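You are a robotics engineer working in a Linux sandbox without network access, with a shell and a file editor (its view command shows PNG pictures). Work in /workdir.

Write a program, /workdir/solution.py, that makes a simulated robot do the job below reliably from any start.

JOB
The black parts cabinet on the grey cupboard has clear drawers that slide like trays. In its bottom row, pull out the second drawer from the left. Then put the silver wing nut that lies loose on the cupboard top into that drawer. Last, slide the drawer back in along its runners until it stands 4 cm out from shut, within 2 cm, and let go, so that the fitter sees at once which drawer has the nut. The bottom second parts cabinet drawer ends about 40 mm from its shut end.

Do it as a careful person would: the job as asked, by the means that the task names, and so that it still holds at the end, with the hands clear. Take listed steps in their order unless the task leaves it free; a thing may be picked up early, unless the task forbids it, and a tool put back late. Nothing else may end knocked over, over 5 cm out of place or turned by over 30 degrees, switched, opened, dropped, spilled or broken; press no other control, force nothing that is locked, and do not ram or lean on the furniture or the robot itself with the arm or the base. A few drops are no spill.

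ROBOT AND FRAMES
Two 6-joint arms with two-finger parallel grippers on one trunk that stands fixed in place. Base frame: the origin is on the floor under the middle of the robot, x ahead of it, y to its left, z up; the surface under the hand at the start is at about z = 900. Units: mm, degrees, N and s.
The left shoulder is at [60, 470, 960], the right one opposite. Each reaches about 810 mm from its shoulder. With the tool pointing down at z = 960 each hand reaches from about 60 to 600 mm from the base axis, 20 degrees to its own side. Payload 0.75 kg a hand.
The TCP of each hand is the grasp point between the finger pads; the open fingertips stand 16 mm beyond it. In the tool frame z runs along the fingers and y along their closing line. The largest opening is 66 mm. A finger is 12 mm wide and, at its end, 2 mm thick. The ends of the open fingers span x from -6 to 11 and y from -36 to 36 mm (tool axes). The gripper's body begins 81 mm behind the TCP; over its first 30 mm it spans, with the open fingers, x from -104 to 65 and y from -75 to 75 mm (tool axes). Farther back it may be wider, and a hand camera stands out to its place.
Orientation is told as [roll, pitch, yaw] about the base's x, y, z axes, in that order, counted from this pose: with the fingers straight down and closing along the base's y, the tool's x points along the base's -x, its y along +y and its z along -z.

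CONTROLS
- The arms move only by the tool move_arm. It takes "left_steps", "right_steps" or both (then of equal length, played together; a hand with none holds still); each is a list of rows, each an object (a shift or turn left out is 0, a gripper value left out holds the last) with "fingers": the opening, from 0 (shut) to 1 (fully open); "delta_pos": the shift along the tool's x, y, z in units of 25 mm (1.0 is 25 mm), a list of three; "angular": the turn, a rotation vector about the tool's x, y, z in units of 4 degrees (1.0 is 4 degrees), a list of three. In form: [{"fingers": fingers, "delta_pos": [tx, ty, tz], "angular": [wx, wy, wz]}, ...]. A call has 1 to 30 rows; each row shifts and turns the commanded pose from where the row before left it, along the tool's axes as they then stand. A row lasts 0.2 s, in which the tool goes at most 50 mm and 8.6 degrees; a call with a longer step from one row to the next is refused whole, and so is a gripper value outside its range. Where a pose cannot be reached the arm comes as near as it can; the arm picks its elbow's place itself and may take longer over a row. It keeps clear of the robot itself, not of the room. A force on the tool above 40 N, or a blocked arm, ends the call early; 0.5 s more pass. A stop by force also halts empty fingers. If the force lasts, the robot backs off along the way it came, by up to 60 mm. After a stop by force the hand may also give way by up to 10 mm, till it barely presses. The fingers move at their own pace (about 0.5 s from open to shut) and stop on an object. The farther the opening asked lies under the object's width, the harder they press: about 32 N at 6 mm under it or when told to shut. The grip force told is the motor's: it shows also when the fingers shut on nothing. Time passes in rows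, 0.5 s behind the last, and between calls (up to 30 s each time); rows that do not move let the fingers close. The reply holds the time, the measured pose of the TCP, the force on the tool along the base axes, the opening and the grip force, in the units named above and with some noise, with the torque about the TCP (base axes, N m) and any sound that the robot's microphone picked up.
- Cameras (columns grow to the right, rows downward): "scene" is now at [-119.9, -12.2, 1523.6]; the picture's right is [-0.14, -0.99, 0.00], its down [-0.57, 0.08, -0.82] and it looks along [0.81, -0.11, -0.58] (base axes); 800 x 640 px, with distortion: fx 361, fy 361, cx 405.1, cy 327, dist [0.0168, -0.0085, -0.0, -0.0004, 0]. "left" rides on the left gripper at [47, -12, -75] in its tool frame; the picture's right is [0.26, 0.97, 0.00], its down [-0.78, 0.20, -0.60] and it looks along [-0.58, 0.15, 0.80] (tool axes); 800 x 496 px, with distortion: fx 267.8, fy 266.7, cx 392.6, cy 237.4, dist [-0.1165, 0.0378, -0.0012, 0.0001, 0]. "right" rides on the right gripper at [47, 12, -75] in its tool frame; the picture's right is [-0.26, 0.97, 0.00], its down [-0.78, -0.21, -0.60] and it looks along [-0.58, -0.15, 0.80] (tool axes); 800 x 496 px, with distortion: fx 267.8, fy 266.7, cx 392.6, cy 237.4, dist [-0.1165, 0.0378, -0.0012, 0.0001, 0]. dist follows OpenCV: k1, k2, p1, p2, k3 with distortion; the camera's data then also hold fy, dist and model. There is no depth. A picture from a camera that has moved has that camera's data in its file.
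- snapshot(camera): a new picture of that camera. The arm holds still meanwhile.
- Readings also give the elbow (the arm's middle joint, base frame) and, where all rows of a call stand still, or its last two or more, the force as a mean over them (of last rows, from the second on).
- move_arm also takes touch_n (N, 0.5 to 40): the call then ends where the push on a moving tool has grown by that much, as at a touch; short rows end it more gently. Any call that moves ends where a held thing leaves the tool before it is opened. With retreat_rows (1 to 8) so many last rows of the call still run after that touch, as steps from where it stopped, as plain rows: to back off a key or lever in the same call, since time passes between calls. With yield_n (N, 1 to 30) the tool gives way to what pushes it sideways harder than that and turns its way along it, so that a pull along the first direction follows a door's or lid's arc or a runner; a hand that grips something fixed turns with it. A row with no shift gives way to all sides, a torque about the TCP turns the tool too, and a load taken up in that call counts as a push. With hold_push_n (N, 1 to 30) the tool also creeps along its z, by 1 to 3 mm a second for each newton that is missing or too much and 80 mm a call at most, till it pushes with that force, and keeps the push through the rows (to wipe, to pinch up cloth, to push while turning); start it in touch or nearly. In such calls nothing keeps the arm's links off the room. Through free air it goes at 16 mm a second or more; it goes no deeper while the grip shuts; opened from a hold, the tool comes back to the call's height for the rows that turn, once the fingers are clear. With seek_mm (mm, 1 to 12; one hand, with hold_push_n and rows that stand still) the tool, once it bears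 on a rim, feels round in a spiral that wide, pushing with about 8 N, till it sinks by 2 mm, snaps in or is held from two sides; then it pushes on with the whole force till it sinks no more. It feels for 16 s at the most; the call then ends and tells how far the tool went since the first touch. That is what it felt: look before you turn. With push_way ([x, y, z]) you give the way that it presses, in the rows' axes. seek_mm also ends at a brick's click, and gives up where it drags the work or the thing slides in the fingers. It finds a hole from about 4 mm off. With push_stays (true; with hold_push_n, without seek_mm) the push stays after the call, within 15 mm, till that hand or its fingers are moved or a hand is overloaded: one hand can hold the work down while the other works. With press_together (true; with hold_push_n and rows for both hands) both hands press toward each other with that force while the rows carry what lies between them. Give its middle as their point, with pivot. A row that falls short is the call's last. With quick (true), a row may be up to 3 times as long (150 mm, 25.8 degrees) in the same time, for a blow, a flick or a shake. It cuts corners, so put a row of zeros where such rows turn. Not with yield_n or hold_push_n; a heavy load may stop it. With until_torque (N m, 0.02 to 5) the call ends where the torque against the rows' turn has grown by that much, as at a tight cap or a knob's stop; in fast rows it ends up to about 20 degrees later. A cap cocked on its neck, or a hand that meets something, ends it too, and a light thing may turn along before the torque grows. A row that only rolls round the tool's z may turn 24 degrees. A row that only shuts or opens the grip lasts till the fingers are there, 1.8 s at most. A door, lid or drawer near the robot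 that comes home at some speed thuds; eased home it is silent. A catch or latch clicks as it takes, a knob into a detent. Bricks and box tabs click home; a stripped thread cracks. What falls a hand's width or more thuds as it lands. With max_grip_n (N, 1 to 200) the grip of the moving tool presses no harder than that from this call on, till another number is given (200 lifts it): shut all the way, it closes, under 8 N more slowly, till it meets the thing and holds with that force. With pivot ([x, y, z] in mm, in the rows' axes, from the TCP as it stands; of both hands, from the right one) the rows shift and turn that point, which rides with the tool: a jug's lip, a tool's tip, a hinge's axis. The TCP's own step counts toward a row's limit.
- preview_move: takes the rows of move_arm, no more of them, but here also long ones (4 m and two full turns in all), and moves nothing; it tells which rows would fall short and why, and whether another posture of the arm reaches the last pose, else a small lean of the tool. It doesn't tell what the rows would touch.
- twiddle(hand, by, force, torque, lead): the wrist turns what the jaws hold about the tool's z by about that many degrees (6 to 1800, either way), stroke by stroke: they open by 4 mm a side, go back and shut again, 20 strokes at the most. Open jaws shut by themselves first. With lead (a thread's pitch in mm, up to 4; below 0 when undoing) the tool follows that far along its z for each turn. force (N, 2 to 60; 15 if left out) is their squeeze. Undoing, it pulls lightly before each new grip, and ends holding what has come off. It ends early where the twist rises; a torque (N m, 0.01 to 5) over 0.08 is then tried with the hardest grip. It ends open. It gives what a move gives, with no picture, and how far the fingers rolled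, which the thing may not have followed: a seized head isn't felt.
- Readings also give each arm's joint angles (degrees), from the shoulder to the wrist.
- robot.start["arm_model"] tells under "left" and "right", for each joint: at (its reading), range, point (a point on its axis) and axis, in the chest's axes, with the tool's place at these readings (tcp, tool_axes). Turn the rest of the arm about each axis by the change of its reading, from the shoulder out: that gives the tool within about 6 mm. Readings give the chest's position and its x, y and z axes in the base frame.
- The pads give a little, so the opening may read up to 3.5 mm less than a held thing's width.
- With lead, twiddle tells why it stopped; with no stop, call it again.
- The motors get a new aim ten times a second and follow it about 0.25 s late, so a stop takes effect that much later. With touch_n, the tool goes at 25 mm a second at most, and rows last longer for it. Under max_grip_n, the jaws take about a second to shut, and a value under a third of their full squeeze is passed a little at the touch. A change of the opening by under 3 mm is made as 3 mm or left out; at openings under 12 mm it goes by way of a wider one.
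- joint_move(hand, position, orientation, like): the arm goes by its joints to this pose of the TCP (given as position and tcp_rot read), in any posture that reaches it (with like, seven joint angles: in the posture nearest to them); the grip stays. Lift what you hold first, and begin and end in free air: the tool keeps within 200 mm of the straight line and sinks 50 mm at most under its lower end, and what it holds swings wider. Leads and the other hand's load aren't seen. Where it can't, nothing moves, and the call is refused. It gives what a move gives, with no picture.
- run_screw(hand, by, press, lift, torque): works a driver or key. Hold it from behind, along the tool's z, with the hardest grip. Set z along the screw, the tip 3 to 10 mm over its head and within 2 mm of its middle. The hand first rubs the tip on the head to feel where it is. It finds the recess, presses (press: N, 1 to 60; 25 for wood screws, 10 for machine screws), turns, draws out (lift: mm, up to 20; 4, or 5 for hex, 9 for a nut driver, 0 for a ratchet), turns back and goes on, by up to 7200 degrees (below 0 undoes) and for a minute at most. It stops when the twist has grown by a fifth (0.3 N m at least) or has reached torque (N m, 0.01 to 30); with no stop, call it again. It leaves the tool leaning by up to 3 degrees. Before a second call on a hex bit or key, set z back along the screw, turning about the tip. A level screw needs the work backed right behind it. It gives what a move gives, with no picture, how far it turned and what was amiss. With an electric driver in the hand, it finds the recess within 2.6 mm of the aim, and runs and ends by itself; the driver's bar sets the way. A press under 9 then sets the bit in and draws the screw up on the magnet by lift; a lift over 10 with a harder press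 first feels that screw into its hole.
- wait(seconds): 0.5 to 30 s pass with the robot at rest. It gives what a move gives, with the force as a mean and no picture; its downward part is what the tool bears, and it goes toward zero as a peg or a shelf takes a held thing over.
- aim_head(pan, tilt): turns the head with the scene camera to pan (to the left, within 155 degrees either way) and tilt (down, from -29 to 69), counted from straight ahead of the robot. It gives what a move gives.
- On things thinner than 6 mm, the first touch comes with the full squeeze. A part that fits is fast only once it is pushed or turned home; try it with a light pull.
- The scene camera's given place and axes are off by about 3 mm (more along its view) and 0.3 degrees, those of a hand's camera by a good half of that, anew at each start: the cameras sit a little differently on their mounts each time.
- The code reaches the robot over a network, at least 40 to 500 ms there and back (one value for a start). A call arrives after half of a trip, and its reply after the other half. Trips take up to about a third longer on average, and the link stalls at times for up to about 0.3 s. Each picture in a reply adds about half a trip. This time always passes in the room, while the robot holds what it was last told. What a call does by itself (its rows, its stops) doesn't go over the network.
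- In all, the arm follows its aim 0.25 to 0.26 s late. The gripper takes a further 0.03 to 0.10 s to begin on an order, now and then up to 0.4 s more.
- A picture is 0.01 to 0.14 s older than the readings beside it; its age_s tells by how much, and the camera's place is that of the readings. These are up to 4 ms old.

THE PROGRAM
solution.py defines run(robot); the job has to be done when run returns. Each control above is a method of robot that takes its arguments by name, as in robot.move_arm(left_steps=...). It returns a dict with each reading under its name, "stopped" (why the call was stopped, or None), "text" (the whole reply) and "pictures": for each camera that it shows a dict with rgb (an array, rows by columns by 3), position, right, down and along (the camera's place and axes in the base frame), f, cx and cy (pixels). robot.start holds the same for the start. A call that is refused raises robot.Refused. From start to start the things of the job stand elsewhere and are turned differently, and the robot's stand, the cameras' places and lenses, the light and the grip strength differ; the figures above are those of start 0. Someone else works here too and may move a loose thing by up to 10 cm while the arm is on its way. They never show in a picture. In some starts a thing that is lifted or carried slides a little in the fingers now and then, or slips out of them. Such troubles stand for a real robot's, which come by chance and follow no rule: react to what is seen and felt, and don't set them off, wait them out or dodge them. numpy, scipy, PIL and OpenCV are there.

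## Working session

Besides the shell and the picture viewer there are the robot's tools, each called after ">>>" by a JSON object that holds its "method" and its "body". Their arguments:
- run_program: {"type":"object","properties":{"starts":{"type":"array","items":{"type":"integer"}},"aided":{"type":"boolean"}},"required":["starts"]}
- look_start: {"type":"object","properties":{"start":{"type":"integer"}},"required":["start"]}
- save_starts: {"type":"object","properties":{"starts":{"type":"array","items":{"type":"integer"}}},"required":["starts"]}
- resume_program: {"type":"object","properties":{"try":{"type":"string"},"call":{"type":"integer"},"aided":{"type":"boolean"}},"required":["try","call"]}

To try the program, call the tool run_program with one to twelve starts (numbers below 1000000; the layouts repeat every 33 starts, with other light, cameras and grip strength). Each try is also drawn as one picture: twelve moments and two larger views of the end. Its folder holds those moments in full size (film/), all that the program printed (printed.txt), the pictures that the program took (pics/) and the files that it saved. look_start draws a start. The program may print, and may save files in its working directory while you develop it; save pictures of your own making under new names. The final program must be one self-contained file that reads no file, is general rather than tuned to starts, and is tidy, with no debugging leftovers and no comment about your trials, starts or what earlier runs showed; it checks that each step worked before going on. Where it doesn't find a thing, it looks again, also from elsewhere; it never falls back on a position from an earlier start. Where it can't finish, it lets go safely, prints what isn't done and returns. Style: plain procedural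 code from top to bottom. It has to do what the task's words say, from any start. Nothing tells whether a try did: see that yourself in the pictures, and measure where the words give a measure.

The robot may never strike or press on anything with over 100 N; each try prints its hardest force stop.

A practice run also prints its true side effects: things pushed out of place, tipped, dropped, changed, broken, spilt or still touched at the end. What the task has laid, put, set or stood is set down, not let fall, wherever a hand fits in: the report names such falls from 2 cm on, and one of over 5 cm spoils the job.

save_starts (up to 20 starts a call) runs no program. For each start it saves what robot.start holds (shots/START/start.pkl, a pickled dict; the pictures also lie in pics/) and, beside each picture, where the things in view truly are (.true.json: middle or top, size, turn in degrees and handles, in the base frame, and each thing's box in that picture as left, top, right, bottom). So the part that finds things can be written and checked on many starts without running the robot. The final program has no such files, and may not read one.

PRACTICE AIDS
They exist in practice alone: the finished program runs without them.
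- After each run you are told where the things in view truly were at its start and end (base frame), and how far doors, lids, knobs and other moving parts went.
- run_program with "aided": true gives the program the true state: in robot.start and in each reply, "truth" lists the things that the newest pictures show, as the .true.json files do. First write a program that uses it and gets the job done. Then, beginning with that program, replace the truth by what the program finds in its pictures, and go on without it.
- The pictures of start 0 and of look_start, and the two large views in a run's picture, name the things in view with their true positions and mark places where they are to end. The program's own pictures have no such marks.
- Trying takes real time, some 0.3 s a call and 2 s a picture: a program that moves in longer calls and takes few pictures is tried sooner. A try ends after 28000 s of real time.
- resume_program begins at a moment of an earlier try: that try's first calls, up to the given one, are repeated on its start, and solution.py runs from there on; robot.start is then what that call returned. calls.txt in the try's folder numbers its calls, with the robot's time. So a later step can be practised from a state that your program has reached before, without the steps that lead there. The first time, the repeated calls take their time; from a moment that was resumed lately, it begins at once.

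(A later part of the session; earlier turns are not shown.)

```bash
cd /workdir && ls && cat build.sh && cat src/10_head.py src/20_arm.py
```

```text
__pycache__
a1.py
a10.py
a2.py
a3.py
a3b.py
a4.py
a5.py
a6.py
a7.py
a8.py
a9.py
build.sh
core.py
fits.pkl
grid.py
kin.py
mont.py
pics
runs
shots
solution.py
src
start0
t1.py
tab.py
vis.py
xlib.py
#!/bin/bash
# build.sh [tail]: joins the parts into solution.py (and core.py for offline tests)
cd /workdir; cat src/[0-9]*.py > core.py; cat core.py $1 > solution.py; python3 -m py_compile solution.py
"""Pull out a parts cabinet drawer, lay the wing nut in it and leave it 40 mm out.

Once the cabinet is found, all places are in its frame: the origin is on the cupboard top, under
the middle of the wanted drawer's front; x goes into the cabinet, y to the left and z up. The arms'
readings are too rough for the job, so each hand is placed by what its own camera sees.
"""
import itertools

import cv2
import numpy as np
from scipy.ndimage import gaussian_filter1d
from scipy.spatial.transform import Rotation

# The cabinet and its drawers (mm).
TOP_HEIGHT = 900.0
COLUMN, ROW = 97.2, 73.0
UPRIGHTS = COLUMN * np.array([1.5, 0.5, -0.5, -1.5, -2.5])
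SHELVES = 5.0 + ROW * np.arange(5)
FRONT_X, FLOOR_Z, RIM_Z, HALF_WIDTH = -4.0, 12.0, 74.0, 44.0
TAB_X, TAB_Z, TAB_WIDTH = -18.0, 48.0, 55.0
PULLED_OUT, LEFT_OUT = 118.0, 40.0
CLUTTER_HEIGHT = 155.0

# The hands (mm, tool axes) and the joints (degrees, from the waist to the wrist).
TIP = np.array([3.5, 0.0, 16.0])
FULL_GAP, NUT_GAP, RELEASE_GAP = 66.0, 36.0, 26.0
POINT_DOWN = np.diag([-1.0, 1.0, -1.0])
HAND_TO_TOOL = np.array([[0.0, 0.0, 1.0], [0.0, 1.0, 0.0], [-1.0, 0.0, 0.0]])
JOINT_PLAY = np.array([0.12, 1.1, 0.35, 0.2, 0.2, 0.1])

# How far the truth may lie from the readings: six joint angles, then a shift.
ERROR_AT_START = np.array([1.5, 1.0, 1.2, 3.5, 2.5, 3.5, 7.0, 7.0, 7.0])
ERROR_DRIFT = np.array([0.1, 0.2, 0.2, 0.5, 0.6, 0.5, 1.0, 1.0, 1.0])

UP = np.array([0.0, 0.0, 1.0])


class GiveUp(Exception):
    """A step can't be finished."""


def turn(axes, degrees):
    return Rotation.from_euler(axes, degrees, degrees=True).as_matrix()


def length(v):
    return np.linalg.norm(v, axis=-1)


# ---------------------------------------------------------------- arm kinematics

def make_arm(start, name):
    model = start["arm_model"][name]
    shoulder, elbow, wrist = (np.array(model["point"][k]) for k in (1, 3, 5))
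    position, axes = read_pose(start, name)
    picture = start["pictures"][name]
    return {
        "name": name,
        "shoulder": shoulder + start["chest position"],
        "links": (length(elbow - shoulder), length(wrist - elbow), length(model["tcp"] - wrist)),
        "camera_place": (picture["position"] - position) @ axes,
        "camera_axes": picture_axes(picture) @ axes,
        "error": np.zeros(9),
        "doubt": np.diag(ERROR_AT_START ** 2),
        "lag": np.zeros(6),
    }


def read_pose(reply, name):
    return np.array(reply[name + "_position"]), turn("xyz", reply[name + "_tcp_rot"]) @ POINT_DOWN


def in_site(job, position, axes):
    return (position - job["origin"]) @ job["axes"], job["axes"].T @ axes


def forward(job, arm, q):
    """TCP places and tool axes for joint angles; the last axis of q runs over the joints."""
    upper, fore, tool = arm["links"]
    upper_arm = turn("ZY", q[..., :2])
    forearm = turn("ZY", np.stack([q[..., 0], q[..., 1] + q[..., 2]], -1))
    hand = forearm @ turn("XYX", q[..., 3:])
    shoulder = (arm["shoulder"] - job["origin"]) @ job["axes"]
    tcp = shoulder + upper * upper_arm[..., 0] + fore * forearm[..., 0] + tool * hand[..., 0]
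    return tcp, hand @ HAND_TO_TOOL


def inverse(job, arm, tcp, axes):
    """Joint angles with the elbow up; out of reach, the elbow comes out straight."""
    upper, fore, tool = arm["links"]
    wrist = tcp - tool * axes[..., 2] - (arm["shoulder"] - job["origin"]) @ job["axes"]
    x, y, z = np.moveaxis(wrist, -1, 0)
    bend = np.arccos(np.clip((length(wrist) ** 2 - upper ** 2 - fore ** 2) / (2 * upper * fore), -1, 1))
    dip = -np.arctan2(z, np.hypot(x, y)) - np.arctan2(fore * np.sin(bend), upper + fore * np.cos(bend))
    waist, dip, bend = np.degrees([np.arctan2(y, x), dip, bend])
    forearm = turn("ZY", np.stack([waist, dip + bend], -1))
    hand = np.swapaxes(forearm, -1, -2) @ axes @ HAND_TO_TOOL.T
    wrist_angles = Rotation.from_matrix(hand).as_euler("XYX", degrees=True)
    return np.concatenate([np.stack([waist, dip, bend], -1), wrist_angles], -1)


def joint_room(q):
    """Degrees left before a joint's end, a straight elbow or a straight wrist."""
    return np.min([-9 - q[..., 1], q[..., 2] - 8, 160 - q[..., 2], 172 - np.abs(q[..., 3]),
                   q[..., 4] - 2, 123 - q[..., 4], 170 - np.abs(q[..., 5])], axis=0)


def read_joints(job, arm):
    return inverse(job, arm, *in_site(job, *read_pose(job["reply"], arm["name"])))


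def true_pose(job, arm, q=None, error=None):
    """Where the tool is believed to be when its joints read q."""
    q = read_joints(job, arm) if q is None else q
    error = arm["error"] if error is None else error
    tcp, axes = forward(job, arm, q + error[..., :6])
    return tcp + error[..., 6:], axes


def joints_for(job, arm, tip, axes):
    """The joint readings at which the point between the fingertips truly is at tip."""
    return inverse(job, arm, tip - axes @ TIP - arm["error"][6:], axes) - arm["error"][:6]


def tip_pose(job, arm):
    tcp, axes = true_pose(job, arm)
    return tcp + axes @ TIP, axes


def finger_gap(job, arm):
    return job["reply"][arm["name"] + "_finger_gap"]


# ---------------------------------------------------------------- free room

def edge_points(corners, spacing):
    """Points along the edges of a box-like solid whose corners are indexed [2][2][2]."""
    points = []
    for axis in range(3):
        for a, b in zip(*np.moveaxis(corners, axis, 0).reshape(2, 4, 3)):
            points.extend(np.linspace(a, b, int(length(b - a) / spacing) + 2))
    return np.unique(np.round(points, 1), axis=0)


def box_points(low, high, spacing):
    return edge_points(np.array(list(itertools.product(*zip(low, high))), float).reshape(2, 2, 2, 3), spacing)


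def hand_points(gap):
    """The outline of the fingers and of the rest of the hand, measured from between the fingertips."""
    sections = [(16, -2, 9, 2), (-10, -13, 16, 13), (-50, -31, 28, 22), (-72, -27, 27, 22)]
    fingers = []
    heights = np.linspace(-72, 16, 16)
    z, back, front, thick = np.array(sections[::-1], float).T
    for side, edge, depth in itertools.product((-1, 1), (back, front), (0, 1)):
        y = side * (gap / 2 + depth * np.interp(heights, z, thick))
        fingers.append(np.stack([np.interp(heights, z, edge), y, heights], -1))
    bracket = np.array([[[(x, y, z) for x, z in pair] for y in (-23, 23)]
                        for pair in (((-103, -94), (-112, -118)), ((-62, -112), (-72, -137)))], float)
    body = [box_points((-27, -76, -105), (27, 76, -70), 16), box_points((40, -26, -97), (66, 26, -72), 14),
            edge_points(bracket, 24), box_points((-32, -32, -215), (32, 32, -105), 40)]
    return np.concatenate(fingers) - TIP, np.concatenate(body) - TIP


def furniture(out, hollow=False):
    """Boxes (low and high corner) round the cabinet, its tabs and the drawer that stands out."""
    right, left, front = UPRIGHTS[-1] - 8, UPRIGHTS[0] + 8, FRONT_X - out
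    boxes = [((FRONT_X, right, 0), (200, left, SHELVES[-1] + 8)),
             ((TAB_X, right, TAB_Z + ROW - 4), (0, left, SHELVES[-1])),
             ((TAB_X, right, TAB_Z - 3), (0, -COLUMN / 2, TAB_Z + 3)),
             ((TAB_X, COLUMN / 2, TAB_Z - 3), (0, left, TAB_Z + 3)),
             ((TAB_X - out, -TAB_WIDTH / 2, TAB_Z - 3), (front, TAB_WIDTH / 2, TAB_Z + 3))]
    if hollow:
        boxes += [((front, -HALF_WIDTH, 0), (front + 4, HALF_WIDTH, RIM_Z)),
                  ((front, -HALF_WIDTH, 0), (0, 3 - HALF_WIDTH, RIM_Z)),
                  ((front, HALF_WIDTH - 3, 0), (0, HALF_WIDTH, RIM_Z))]
    else:
        boxes += [((front, -HALF_WIDTH, 0), (0, HALF_WIDTH, RIM_Z))]
    return boxes


def surroundings():
    """Boxes over both sides of the cabinet, where other things may stand."""
    return [((-300, -900, -100), (200, UPRIGHTS[-1] - 30, CLUTTER_HEIGHT)),
            ((-300, UPRIGHTS[0] + 40, -100), (200, 1200, CLUTTER_HEIGHT))]


def clearance(tips, axes, gap, boxes):
    """For each pose, the least distance from the hand to the boxes, and from its body to the top."""
    fingers, body = hand_points(gap)
    points = (tips[:, None] + np.concatenate([fingers, body]) @ np.swapaxes(axes, 1, 2)).astype(np.float32)
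    least = points[:, len(fingers):, 2].min(1)
    for low, high in np.array(boxes, np.float32):
        outside = np.maximum(low - points, points - high)
        distance = length(np.maximum(outside, 0)) + np.minimum(outside.max(-1), 0)
        least = np.minimum(least, distance.min(1))
    return least


# ---------------------------------------------------------------- moving

def send(job, arm, rows):
    """Plays rows; tells whether all of them ran."""
    for first in range(0, len(rows), 30):
        job["reply"] = job["robot"].move_arm(**{arm["name"] + "_steps": rows[first:first + 30]})
        if job["reply"]["stopped"]:
            print(f"The {arm['name']} arm was stopped: {job['reply']['stopped']}")
            return False
    return True


def follow(job, arm, path, gap=None, pressing=False):
    """Takes the joints' readings along a path, commanding ahead of them by the joints' play."""
    q, lag = read_joints(job, arm), arm["lag"]
    commands = [q + lag]
    for goal in path:
        step, q = goal - q, goal
        pushed = np.clip(np.clip(lag, -JOINT_PLAY, JOINT_PLAY) + 8 * step, -JOINT_PLAY, JOINT_PLAY)
        lag = np.where(step > 0, np.maximum(lag, pushed), np.minimum(lag, pushed))
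        commands.append(q + lag)
    tcp, axes = forward(job, arm, np.array(commands))
    rows = []
    for k in range(len(path)):
        shift = (tcp[k + 1] - tcp[k]) @ axes[k]
        twist = Rotation.from_matrix(axes[k].T @ axes[k + 1]).as_rotvec(degrees=True)
        parts = int(max(length(shift) / 45, length(twist) / 8)) + 1
        rows += [{"delta_pos": (shift / 25 / parts).tolist(), "angular": (twist / 4 / parts).tolist()}] * parts
    if gap is not None:
        rows[0] = dict(rows[0], fingers=gap / FULL_GAP)
    ran = send(job, arm, rows)
    limit = JOINT_PLAY + (2.0 if pressing else 0.4)
    arm["lag"] = np.clip(commands[-1] - read_joints(job, arm), -limit, limit) * ran
    return ran


def move_straight(job, arm, tip, axes, step=12.0, gap=None, pressing=False):
    """Moves the fingertips along a line, by so many mm a row."""
    tip_now, axes_now = tip_pose(job, arm)
    twist = Rotation.from_matrix(axes_now.T @ axes).as_rotvec()
    count = int(max(length(tip - tip_now) / step, np.degrees(length(twist)) / 4)) + 1
    share = np.arange(1, count + 1)[:, None] / count
    path = joints_for(job, arm, tip_now + share * (tip - tip_now),
                      axes_now @ Rotation.from_rotvec(share * twist).as_matrix())
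    return follow(job, arm, path, gap, pressing)


def settle(job, arm, tip, axes, within=1.5, step=12.0):
    """Moves straight to a pose and takes out what friction leaves; tells how far off it ends."""
    for _ in range(6):
        ran = move_straight(job, arm, tip, axes, step)
        miss = length(tip_pose(job, arm)[0] - tip)
        if miss < within or not ran:
            break
    return miss


def travel(job, arm, tip, axes, gap=None):
    """Swings the arm to a pose by its joints, on the lowest arc that is clear of everything."""
    start, goal = read_joints(job, arm), joints_for(job, arm, tip, axes)
    share = np.linspace(0, 1, 41)[:, None]
    boxes = furniture(job["out"]) + surroundings()
    width = max(finger_gap(job, arm), gap or 0)
    best = None
    for rise, draw_in in itertools.product((0, 4, 8, 14, 22), (0, 8, 16, 28)):
        bulge = np.array([0, -rise - draw_in, 1.5 * draw_in, 0, rise / 2 - draw_in / 2, 0])
        path = start + share * (goal - start) + np.sin(np.pi * share) * bulge
        tcp, turned = true_pose(job, arm, path)
        tips = tcp + turned @ TIP
        room = np.minimum(clearance(tips, turned, width, boxes), tips[:, 2] - 25)
        wanted = np.minimum(35, np.minimum(room[0] + 150 * share[:, 0], room[-1] + 150 * (1 - share[:, 0])))
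        strain = np.maximum(min(0, joint_room(start), joint_room(goal)) - joint_room(path), 0).max()
        cost = 10 * np.maximum(wanted - room, 0).max() + 20 * strain + rise + draw_in / 2
        if best is None or cost < best[0]:
            best = cost, path, tcp, turned
    _, path, tcp, turned = best
    twist = Rotation.from_matrix(np.swapaxes(turned[:-1], 1, 2) @ turned[1:]).magnitude()
    rows = np.concatenate([[0], np.cumsum(np.maximum(length(np.diff(tcp, axis=0)) / 25, np.degrees(twist) / 6) + 1e-6)])
    share = np.linspace(0, 1, int(rows[-1]) + 4)[1:]
    eased = rows[-1] * (share - np.sin(2 * np.pi * share) / 12)
    if not follow(job, arm, np.stack([np.interp(eased, rows, joint) for joint in path.T], -1), gap):
        raise GiveUp(f"the {arm['name']} arm met something on its way")


def set_fingers(job, arm, gap):
    send(job, arm, [{"fingers": gap / FULL_GAP}, {}, {}])
    return finger_gap(job, arm)


def rest_pose(job, arm, aside=0.0):
    """A pose high up before the arm's own shoulder, out of the head camera's way."""
    place = arm["shoulder"] + (200, np.sign(arm["shoulder"][1]) * aside, 195)
    return in_site(job, place, POINT_DOWN)


def park(job, arm, aside=0.0):
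    tip, axes = rest_pose(job, arm, aside)
    if length(tip_pose(job, arm)[0] - tip) > 40:
        travel(job, arm, tip, axes)
```

```bash
cd /workdir && cat src/30_see.py && cat xlib.py && cat vis.py && cat mont.py && cat t1.py
```

```text
# ---------------------------------------------------------------- cameras

def picture_axes(picture):
    """The picture's right, down and along as the rows of a true rotation."""
    u, _, v = np.linalg.svd([picture["right"], picture["down"], picture["along"]])
    return u @ v


def take_view(job, camera):
    """A new picture in grey, with its lens and with its camera's pose as read."""
    picture = job["robot"].snapshot(camera=camera)["pictures"][camera]
    place, axes = in_site(job, np.array(picture["position"]), picture_axes(picture).T)
    grey = cv2.cvtColor(np.asarray(picture["rgb"], np.uint8), cv2.COLOR_RGB2GRAY).astype(np.float32)
    return dict(picture, grey=grey, place=place, axes=axes.T)


def project(view, seen):
    """Pixels of points that are given in the camera's own axes; far out if they can't be in view."""
    depth = np.maximum(seen[..., 2], 1e-3)
    x, y = np.clip(seen[..., 0] / depth, -3, 3), np.clip(seen[..., 1] / depth, -3, 3)
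    k1, k2, p1, p2, k3 = view["dist"]
    r = x * x + y * y
    radial = 1 + r * (k1 + r * (k2 + r * k3))
    u = view["f"] * (x * radial + 2 * p1 * x * y + p2 * (r + 2 * x * x)) + view["cx"]
    v = view["fy"] * (y * radial + p1 * (r + 2 * y * y) + 2 * p2 * x * y) + view["cy"]
    return np.where((r < 6)[..., None], np.stack([u, v], -1), -100).astype(np.float32)


def sample(view, image, seen):
    """The image's values at points in the camera's own axes; 0 where they are out of view."""
    pixels = project(view, seen).reshape(-1, seen.shape[-2], 2)
    return cv2.remap(image, pixels, None, cv2.INTER_LINEAR).reshape(seen.shape[:-1])


def to_camera(view, points):
    return (points - view["place"]) @ view["axes"].T


# ---------------------------------------------------------------- the cabinet's black grid

def grid_marks():
    """Points on the middle lines of the cabinet's bars, the way across each bar, and its width."""
    marks = [(0, y, z + t * ROW, 0, 1, 0, 12.5 if y in UPRIGHTS[[0, -1]] else 8)
             for y in UPRIGHTS for z in SHELVES[:-1] for t in (0.2, 0.4, 0.6, 0.8)]
    marks += [(0, y + t * COLUMN, z, 0, 0, 1, 8.5)
              for z in SHELVES for y in UPRIGHTS[1:] for t in (0.16, 0.33, 0.5, 0.67, 0.84)]
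    marks = np.array(marks)
    return marks[:, :3], marks[:, 3:6], marks[:, 6]


def find_bars(view, reach):
    """Which marks have a dark bar within reach, and where its middle is on the cabinet's front."""
    marks, across, width = grid_marks()
    steps = np.arange(-reach - 12, reach + 12.1, 0.25)
    lines = marks[:, None] + steps[:, None] * across[:, None]
    along = np.cross(across, (1, 0, 0))[:, None]
    shade = np.mean([sample(view, view["grey"], to_camera(view, lines + s * along)) for s in (-3, 0, 3)], 0)
    slope = gaussian_filter1d(shade, 2.5, axis=1, order=1)
    best, middle, half = np.zeros((3, len(marks)))
    for span in range(22, 61):
        centres = (steps[:-span] + steps[span:]) / 2
        edges = np.maximum(-slope[:, :-span], 0) * np.maximum(slope[:, span:], 0)
        edges *= (np.abs(centres) <= reach) * (np.abs(span / 4 - width) <= 2.5)[:, None]
        better = edges.max(1) > best
        best[better], middle[better], half[better] = edges.max(1)[better], centres[edges.argmax(1)][better], span / 8
    off = steps - middle[:, None]

    def mean_shade(where):
        return (shade * where).sum(1) / np.maximum(where.sum(1), 1)

    dark = mean_shade(np.abs(off) < half[:, None] - 1)
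    beside = np.minimum(*(mean_shade(np.abs(side * off - half[:, None] - 2.5) < 1.5) for side in (-1, 1)))
    found = (shade.min(1) > 0) & (beside > 1.35 * dark + 8) & (np.abs(middle) < reach - 0.1)
    return found, marks + middle[:, None] * across


def fit_grid(view, camera_of, first, expected, doubt):
    """Fits the state that gives the camera's pose to the bars; returns it, its doubt and the marks that agree."""
    marks, across, _ = grid_marks()
    state, prior = first.copy(), np.linalg.inv(doubt)
    for reach in (10, 6, 4, 3):
        place, axes = camera_of(state)
        found, middles = find_bars(dict(view, place=place, axes=axes), reach)
        rays = (middles[found] - place) @ axes.T
        noise = np.hypot(0.7, 0.4 * length(rays) / view["f"])

        def misfit(trial):
            place, axes = camera_of(trial)
            ways = rays @ axes
            return ((place - ways * place[0] / ways[:, :1] - marks[found]) * across[found]).sum(1) / noise

        slopes = np.array([(misfit(state + 0.01 * d) - misfit(state)) / 0.01 for d in np.eye(len(state))])
        for _ in range(6):
            miss = misfit(state)
            weight = 0.2 / (1 + (miss / (reach / 2)) ** 2)
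            knowledge = prior + (slopes * weight) @ slopes.T
            state -= np.linalg.solve(knowledge, prior @ (state - expected) + slopes @ (weight * miss))
    return state, np.linalg.inv(knowledge), int((np.abs(misfit(state)) < 2).sum())


def search_cabinet(view):
    """The cabinet's rough x, y, z and turn in the base frame, from a view of the head camera."""
    shade = np.log(cv2.GaussianBlur(view["grey"], (0, 0), 0.8) + 8)
    thin_dark = np.minimum(cv2.morphologyEx(shade, cv2.MORPH_BLACKHAT, np.ones((9, 9), np.uint8)), 0.6)
    heights = TOP_HEIGHT + np.concatenate([SHELVES, SHELVES[:-1] + 0.3 * ROW, SHELVES[:-1] + 0.7 * ROW])
    sideways, bars = np.arange(-900, 900, 3.0), np.round((UPRIGHTS[::-1] - UPRIGHTS[-1]) / 3).astype(int)
    whole, upright = np.full(bars[-1] + 1, 1 / bars[-1]), np.zeros(bars[-1] + 1)
    upright[bars] = 1 / len(bars)
    best = -np.inf, None
    for yaw, distance in itertools.product(np.arange(-30, 31, 3), np.arange(350, 900, 5)):
        line = np.stack([np.full_like(sideways, distance), sideways, 0 * sideways], -1) @ turn("z", yaw).T
        dark = sample(view, thin_dark, to_camera(view, line + heights[:, None, None] * UP))
        on_shelves, between = dark[:5].mean(0), dark[5:].mean(0)
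        score = np.correlate(on_shelves - 2 * between, whole) + np.correlate(between, upright)
        if score.max() > best[0]:
            origin = line[score.argmax()] + turn("z", yaw) @ (0, -UPRIGHTS[-1], TOP_HEIGHT)
            best = score.max(), np.append(origin, yaw)
    return best[1]


def locate_cabinet(view):
    """The cabinet's x, y, z and turn in the base frame, or None."""
    def camera_of(state):
        return (view["place"] - state[:3]) @ turn("z", state[3]), view["axes"] @ turn("z", state[3])

    rough = search_cabinet(view)
    state, _, agreeing = fit_grid(view, camera_of, rough, rough, np.diag([20.0, 20.0, 2.0, 4.0]) ** 2)
    place, axes = camera_of(state)
    found, _ = find_bars(dict(view, place=place, axes=axes), 4)
    marks = grid_marks()[0]
    leftmost = found[marks[:, 1] > UPRIGHTS[1] + 1].mean()
    return state if agreeing > 0.55 * len(marks) and leftmost > 0.4 else None


def look(job, arm):
    """A view from a hand, posed by the cabinet's grid where that shows; it also mends the arm's error."""
    view = take_view(job, arm["name"])
    tool = view["axes"].T @ arm["camera_axes"]
    q = inverse(job, arm, view["place"] - tool @ arm["camera_place"], tool)

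    def camera_of(error):
        tcp, axes = true_pose(job, arm, q, error)
        return tcp + axes @ (arm["camera_place"] + arm.get("camera_shift", 0)), arm["camera_axes"] @ np.swapaxes(axes, -1, -2)

    moved = length(q - arm.get("looked_from", q))
    arm["looked_from"] = q
    arm["doubt"] = arm["doubt"] + np.diag(ERROR_DRIFT ** 2) * min(0.3 + moved / 20, 3)
    trials = np.random.default_rng(0).multivariate_normal(arm["error"], 1.5 * arm["doubt"], 3000)
    marks, across, _ = grid_marks()
    places, axes = camera_of(trials)
    shade = cv2.GaussianBlur(np.log(view["grey"] + 8), (0, 0), 1.5)
    on, one_side, other_side = (sample(view, shade, (marks + s * across - places[:, None]) @ np.swapaxes(axes, 1, 2))
                                for s in (0, -10, 10))
    score = (np.clip(np.minimum(one_side, other_side) - on, 0, 0.6) * (on > 1)).sum(1)
    fits = [fit_grid(view, camera_of, first, arm["error"], arm["doubt"]) for first in trials[np.argsort(-score)[:3]]]
    error, doubt, view["agreeing"] = max(fits, key=lambda fit: fit[2])
    if view["agreeing"] >= 25:
        arm["error"], arm["doubt"] = error, doubt
    view["place"], view["axes"] = camera_of(arm["error"])
    view["camera_of"] = camera_of
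    return view


import numpy as np, pickle, time
from scipy.spatial.transform import Rotation as Rot
R0=np.diag([-1.,1,-1])
def rmat(rpy): return Rot.from_euler('xyz',rpy,degrees=True).as_matrix()@R0
class X:
    def __init__(s,robot):
        s.robot=robot; s.log=[('start',robot.start)]
        s.cmd={h:(np.array(robot.start[h+'_position']),rmat(robot.start[h+'_tcp_rot'])) for h in('left','right')}
    def go(s,h,p,rpy,f=None,step=30,**kw):
        p=np.array(p,float);R=rmat(rpy) if np.ndim(rpy)==1 else rpy
        p0,Ra=s.cmd[h]
        w=Rot.from_matrix(Ra.T@R).as_rotvec()
        n=int(max(1,np.ceil(np.linalg.norm(p-p0)/step),np.ceil(np.degrees(np.linalg.norm(w))/6)))
        rows=[]
        for i in range(n):
            Ri=Ra@Rot.from_rotvec(w*i/n).as_matrix()
            row={'delta_pos':(Ri.T@(p-p0)/n/25).tolist(),'angular':(np.degrees(w)/n/4).tolist()}
            if f is not None: row['fingers']=f
            rows.append(row)
        r=s.robot.move_arm(**{h+'_steps':rows},**kw)
        s.cmd[h]=(p,R); s.log.append((('go',h,p,R),r))
        print(h,'cmd',p.round(1),'got',r[h+'_position'],r[h+'_tcp_rot'],r[h+'_ft_force'],r[h+'_joint angles'],r[h+'_finger_gap'],r['stopped'])
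        return r
    def snap(s,c):
        r=s.robot.snapshot(camera=c); s.log.append((('snap',c),r)); return r
    def save(s): pickle.dump(s.log,open('log.pkl','wb'))
def truth(r,name):
    T=r['truth']
    if isinstance(T,dict): T=T['things']
    for t in T:
        if t['name']==name: return t
import numpy as np, cv2
def axes(c): 
    A=np.array([c['right'],c['down'],c['along']],float)
    u,_,v=np.linalg.svd(A); return u@v
def project(c,P,pos=None,A=None):
    A=axes(c) if A is None else A; pos=np.array(c['position']) if pos is None else pos
    Q=(np.asarray(P,float)-pos)@A.T
    z=np.maximum(Q[...,2],1e-3); x=Q[...,0]/z;y=Q[...,1]/z
    k1,k2,p1,p2,k3=c['dist']; r=x*x+y*y; g=1+r*(k1+r*(k2+r*k3))
    return np.stack([c['f']*(x*g+2*p1*x*y+p2*(r+2*x*x))+c['cx'],c['fy']*(y*g+p1*(r+2*y*y)+2*p2*x*y)+c['cy']],-1)
def ortho(c,o,eu,ev,ur,vr,s,pos=None,A=None):
    u=np.arange(ur[0],ur[1],1/s);v=np.arange(vr[0],vr[1],1/s)
    P=np.array(o)+u[None,:,None]*np.array(eu)+v[:,None,None]*np.array(ev)
    px=project(c,P,pos,A).astype(np.float32)
    return cv2.remap(c['rgb'],px[...,0],px[...,1],cv2.INTER_CUBIC)
def gridlines(im,ur,vr,s,step=20):
    im=im.copy()
    for u in range(int(np.ceil(ur[0]/step))*step,int(ur[1]),step):
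        x=int((u-ur[0])*s); ov=im.copy(); cv2.line(ov,(x,0),(x,im.shape[0]),(0,255,0),1); im=cv2.addWeighted(ov,.35,im,.65,0); cv2.putText(im,str(u),(x+1,12),0,.35,(255,0,0))
    for v in range(int(np.ceil(vr[0]/step))*step,int(vr[1]),step):
        y=int((v-vr[0])*s); ov=im.copy(); cv2.line(ov,(0,y),(im.shape[1],y),(0,255,0),1); im=cv2.addWeighted(ov,.35,im,.65,0); cv2.putText(im,str(v),(1,y-1),0,.35,(255,0,0))
    return im
import sys
from PIL import Image
# usage: mont.py out cols scale files...
out,cols,sc=sys.argv[1],int(sys.argv[2]),float(sys.argv[3]); fs=sys.argv[4:]
ims=[Image.open(f).convert('RGB') for f in fs]
ims=[i.resize((int(i.width*sc),int(i.height*sc)),Image.LANCZOS) for i in ims]
w=max(i.width for i in ims);h=max(i.height for i in ims)
W=Image.new('RGB',(cols*w,((len(ims)+cols-1)//cols)*h))
for k,i in enumerate(ims): W.paste(i,((k%cols)*w,(k//cols)*h))
W.save(out)
import pickle,json,time
from core import *
np.set_printoptions(precision=1,suppress=True,linewidth=200)
class Fake:
    def __init__(s,p): s.p=p
    def snapshot(s,camera): return {'pictures':{camera:s.p[camera]}}
E_=[]
for s in range(0,40):
    st=pickle.load(open(f'shots/{s}/start.pkl','rb'));T={}
    for c in ['scene','left','right']:
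        for t in json.load(open(f'shots/{s}/pics/000_{c}.true.json'))['things']: T.setdefault(t['name'],t)
    job={'robot':Fake(st['pictures']),'origin':np.zeros(3),'axes':np.eye(3),'reply':st}
    if s==0:
        for h in('left','right'):
            a=make_arm(st,h);q=read_joints(job,a);print(q,st[h+'_joint angles'],forward(job,a,q)[0],a['links'])
    t=time.time();v=take_view(job,'scene');r=search_cabinet(v);c=locate_cabinet(v)
    H=np.array(T['bottom second parts cabinet drawer']['handles'][0]);tr=np.r_[H[0]+10,H[1],900,0]
    print(s,r-tr,None if c is None else c-tr,round(time.time()-t,1),end=' | ' if s%2==0 else '\n')
    if c is not None: E_.append(c-tr)
print(np.mean(E_,0),np.std(E_,0))
```

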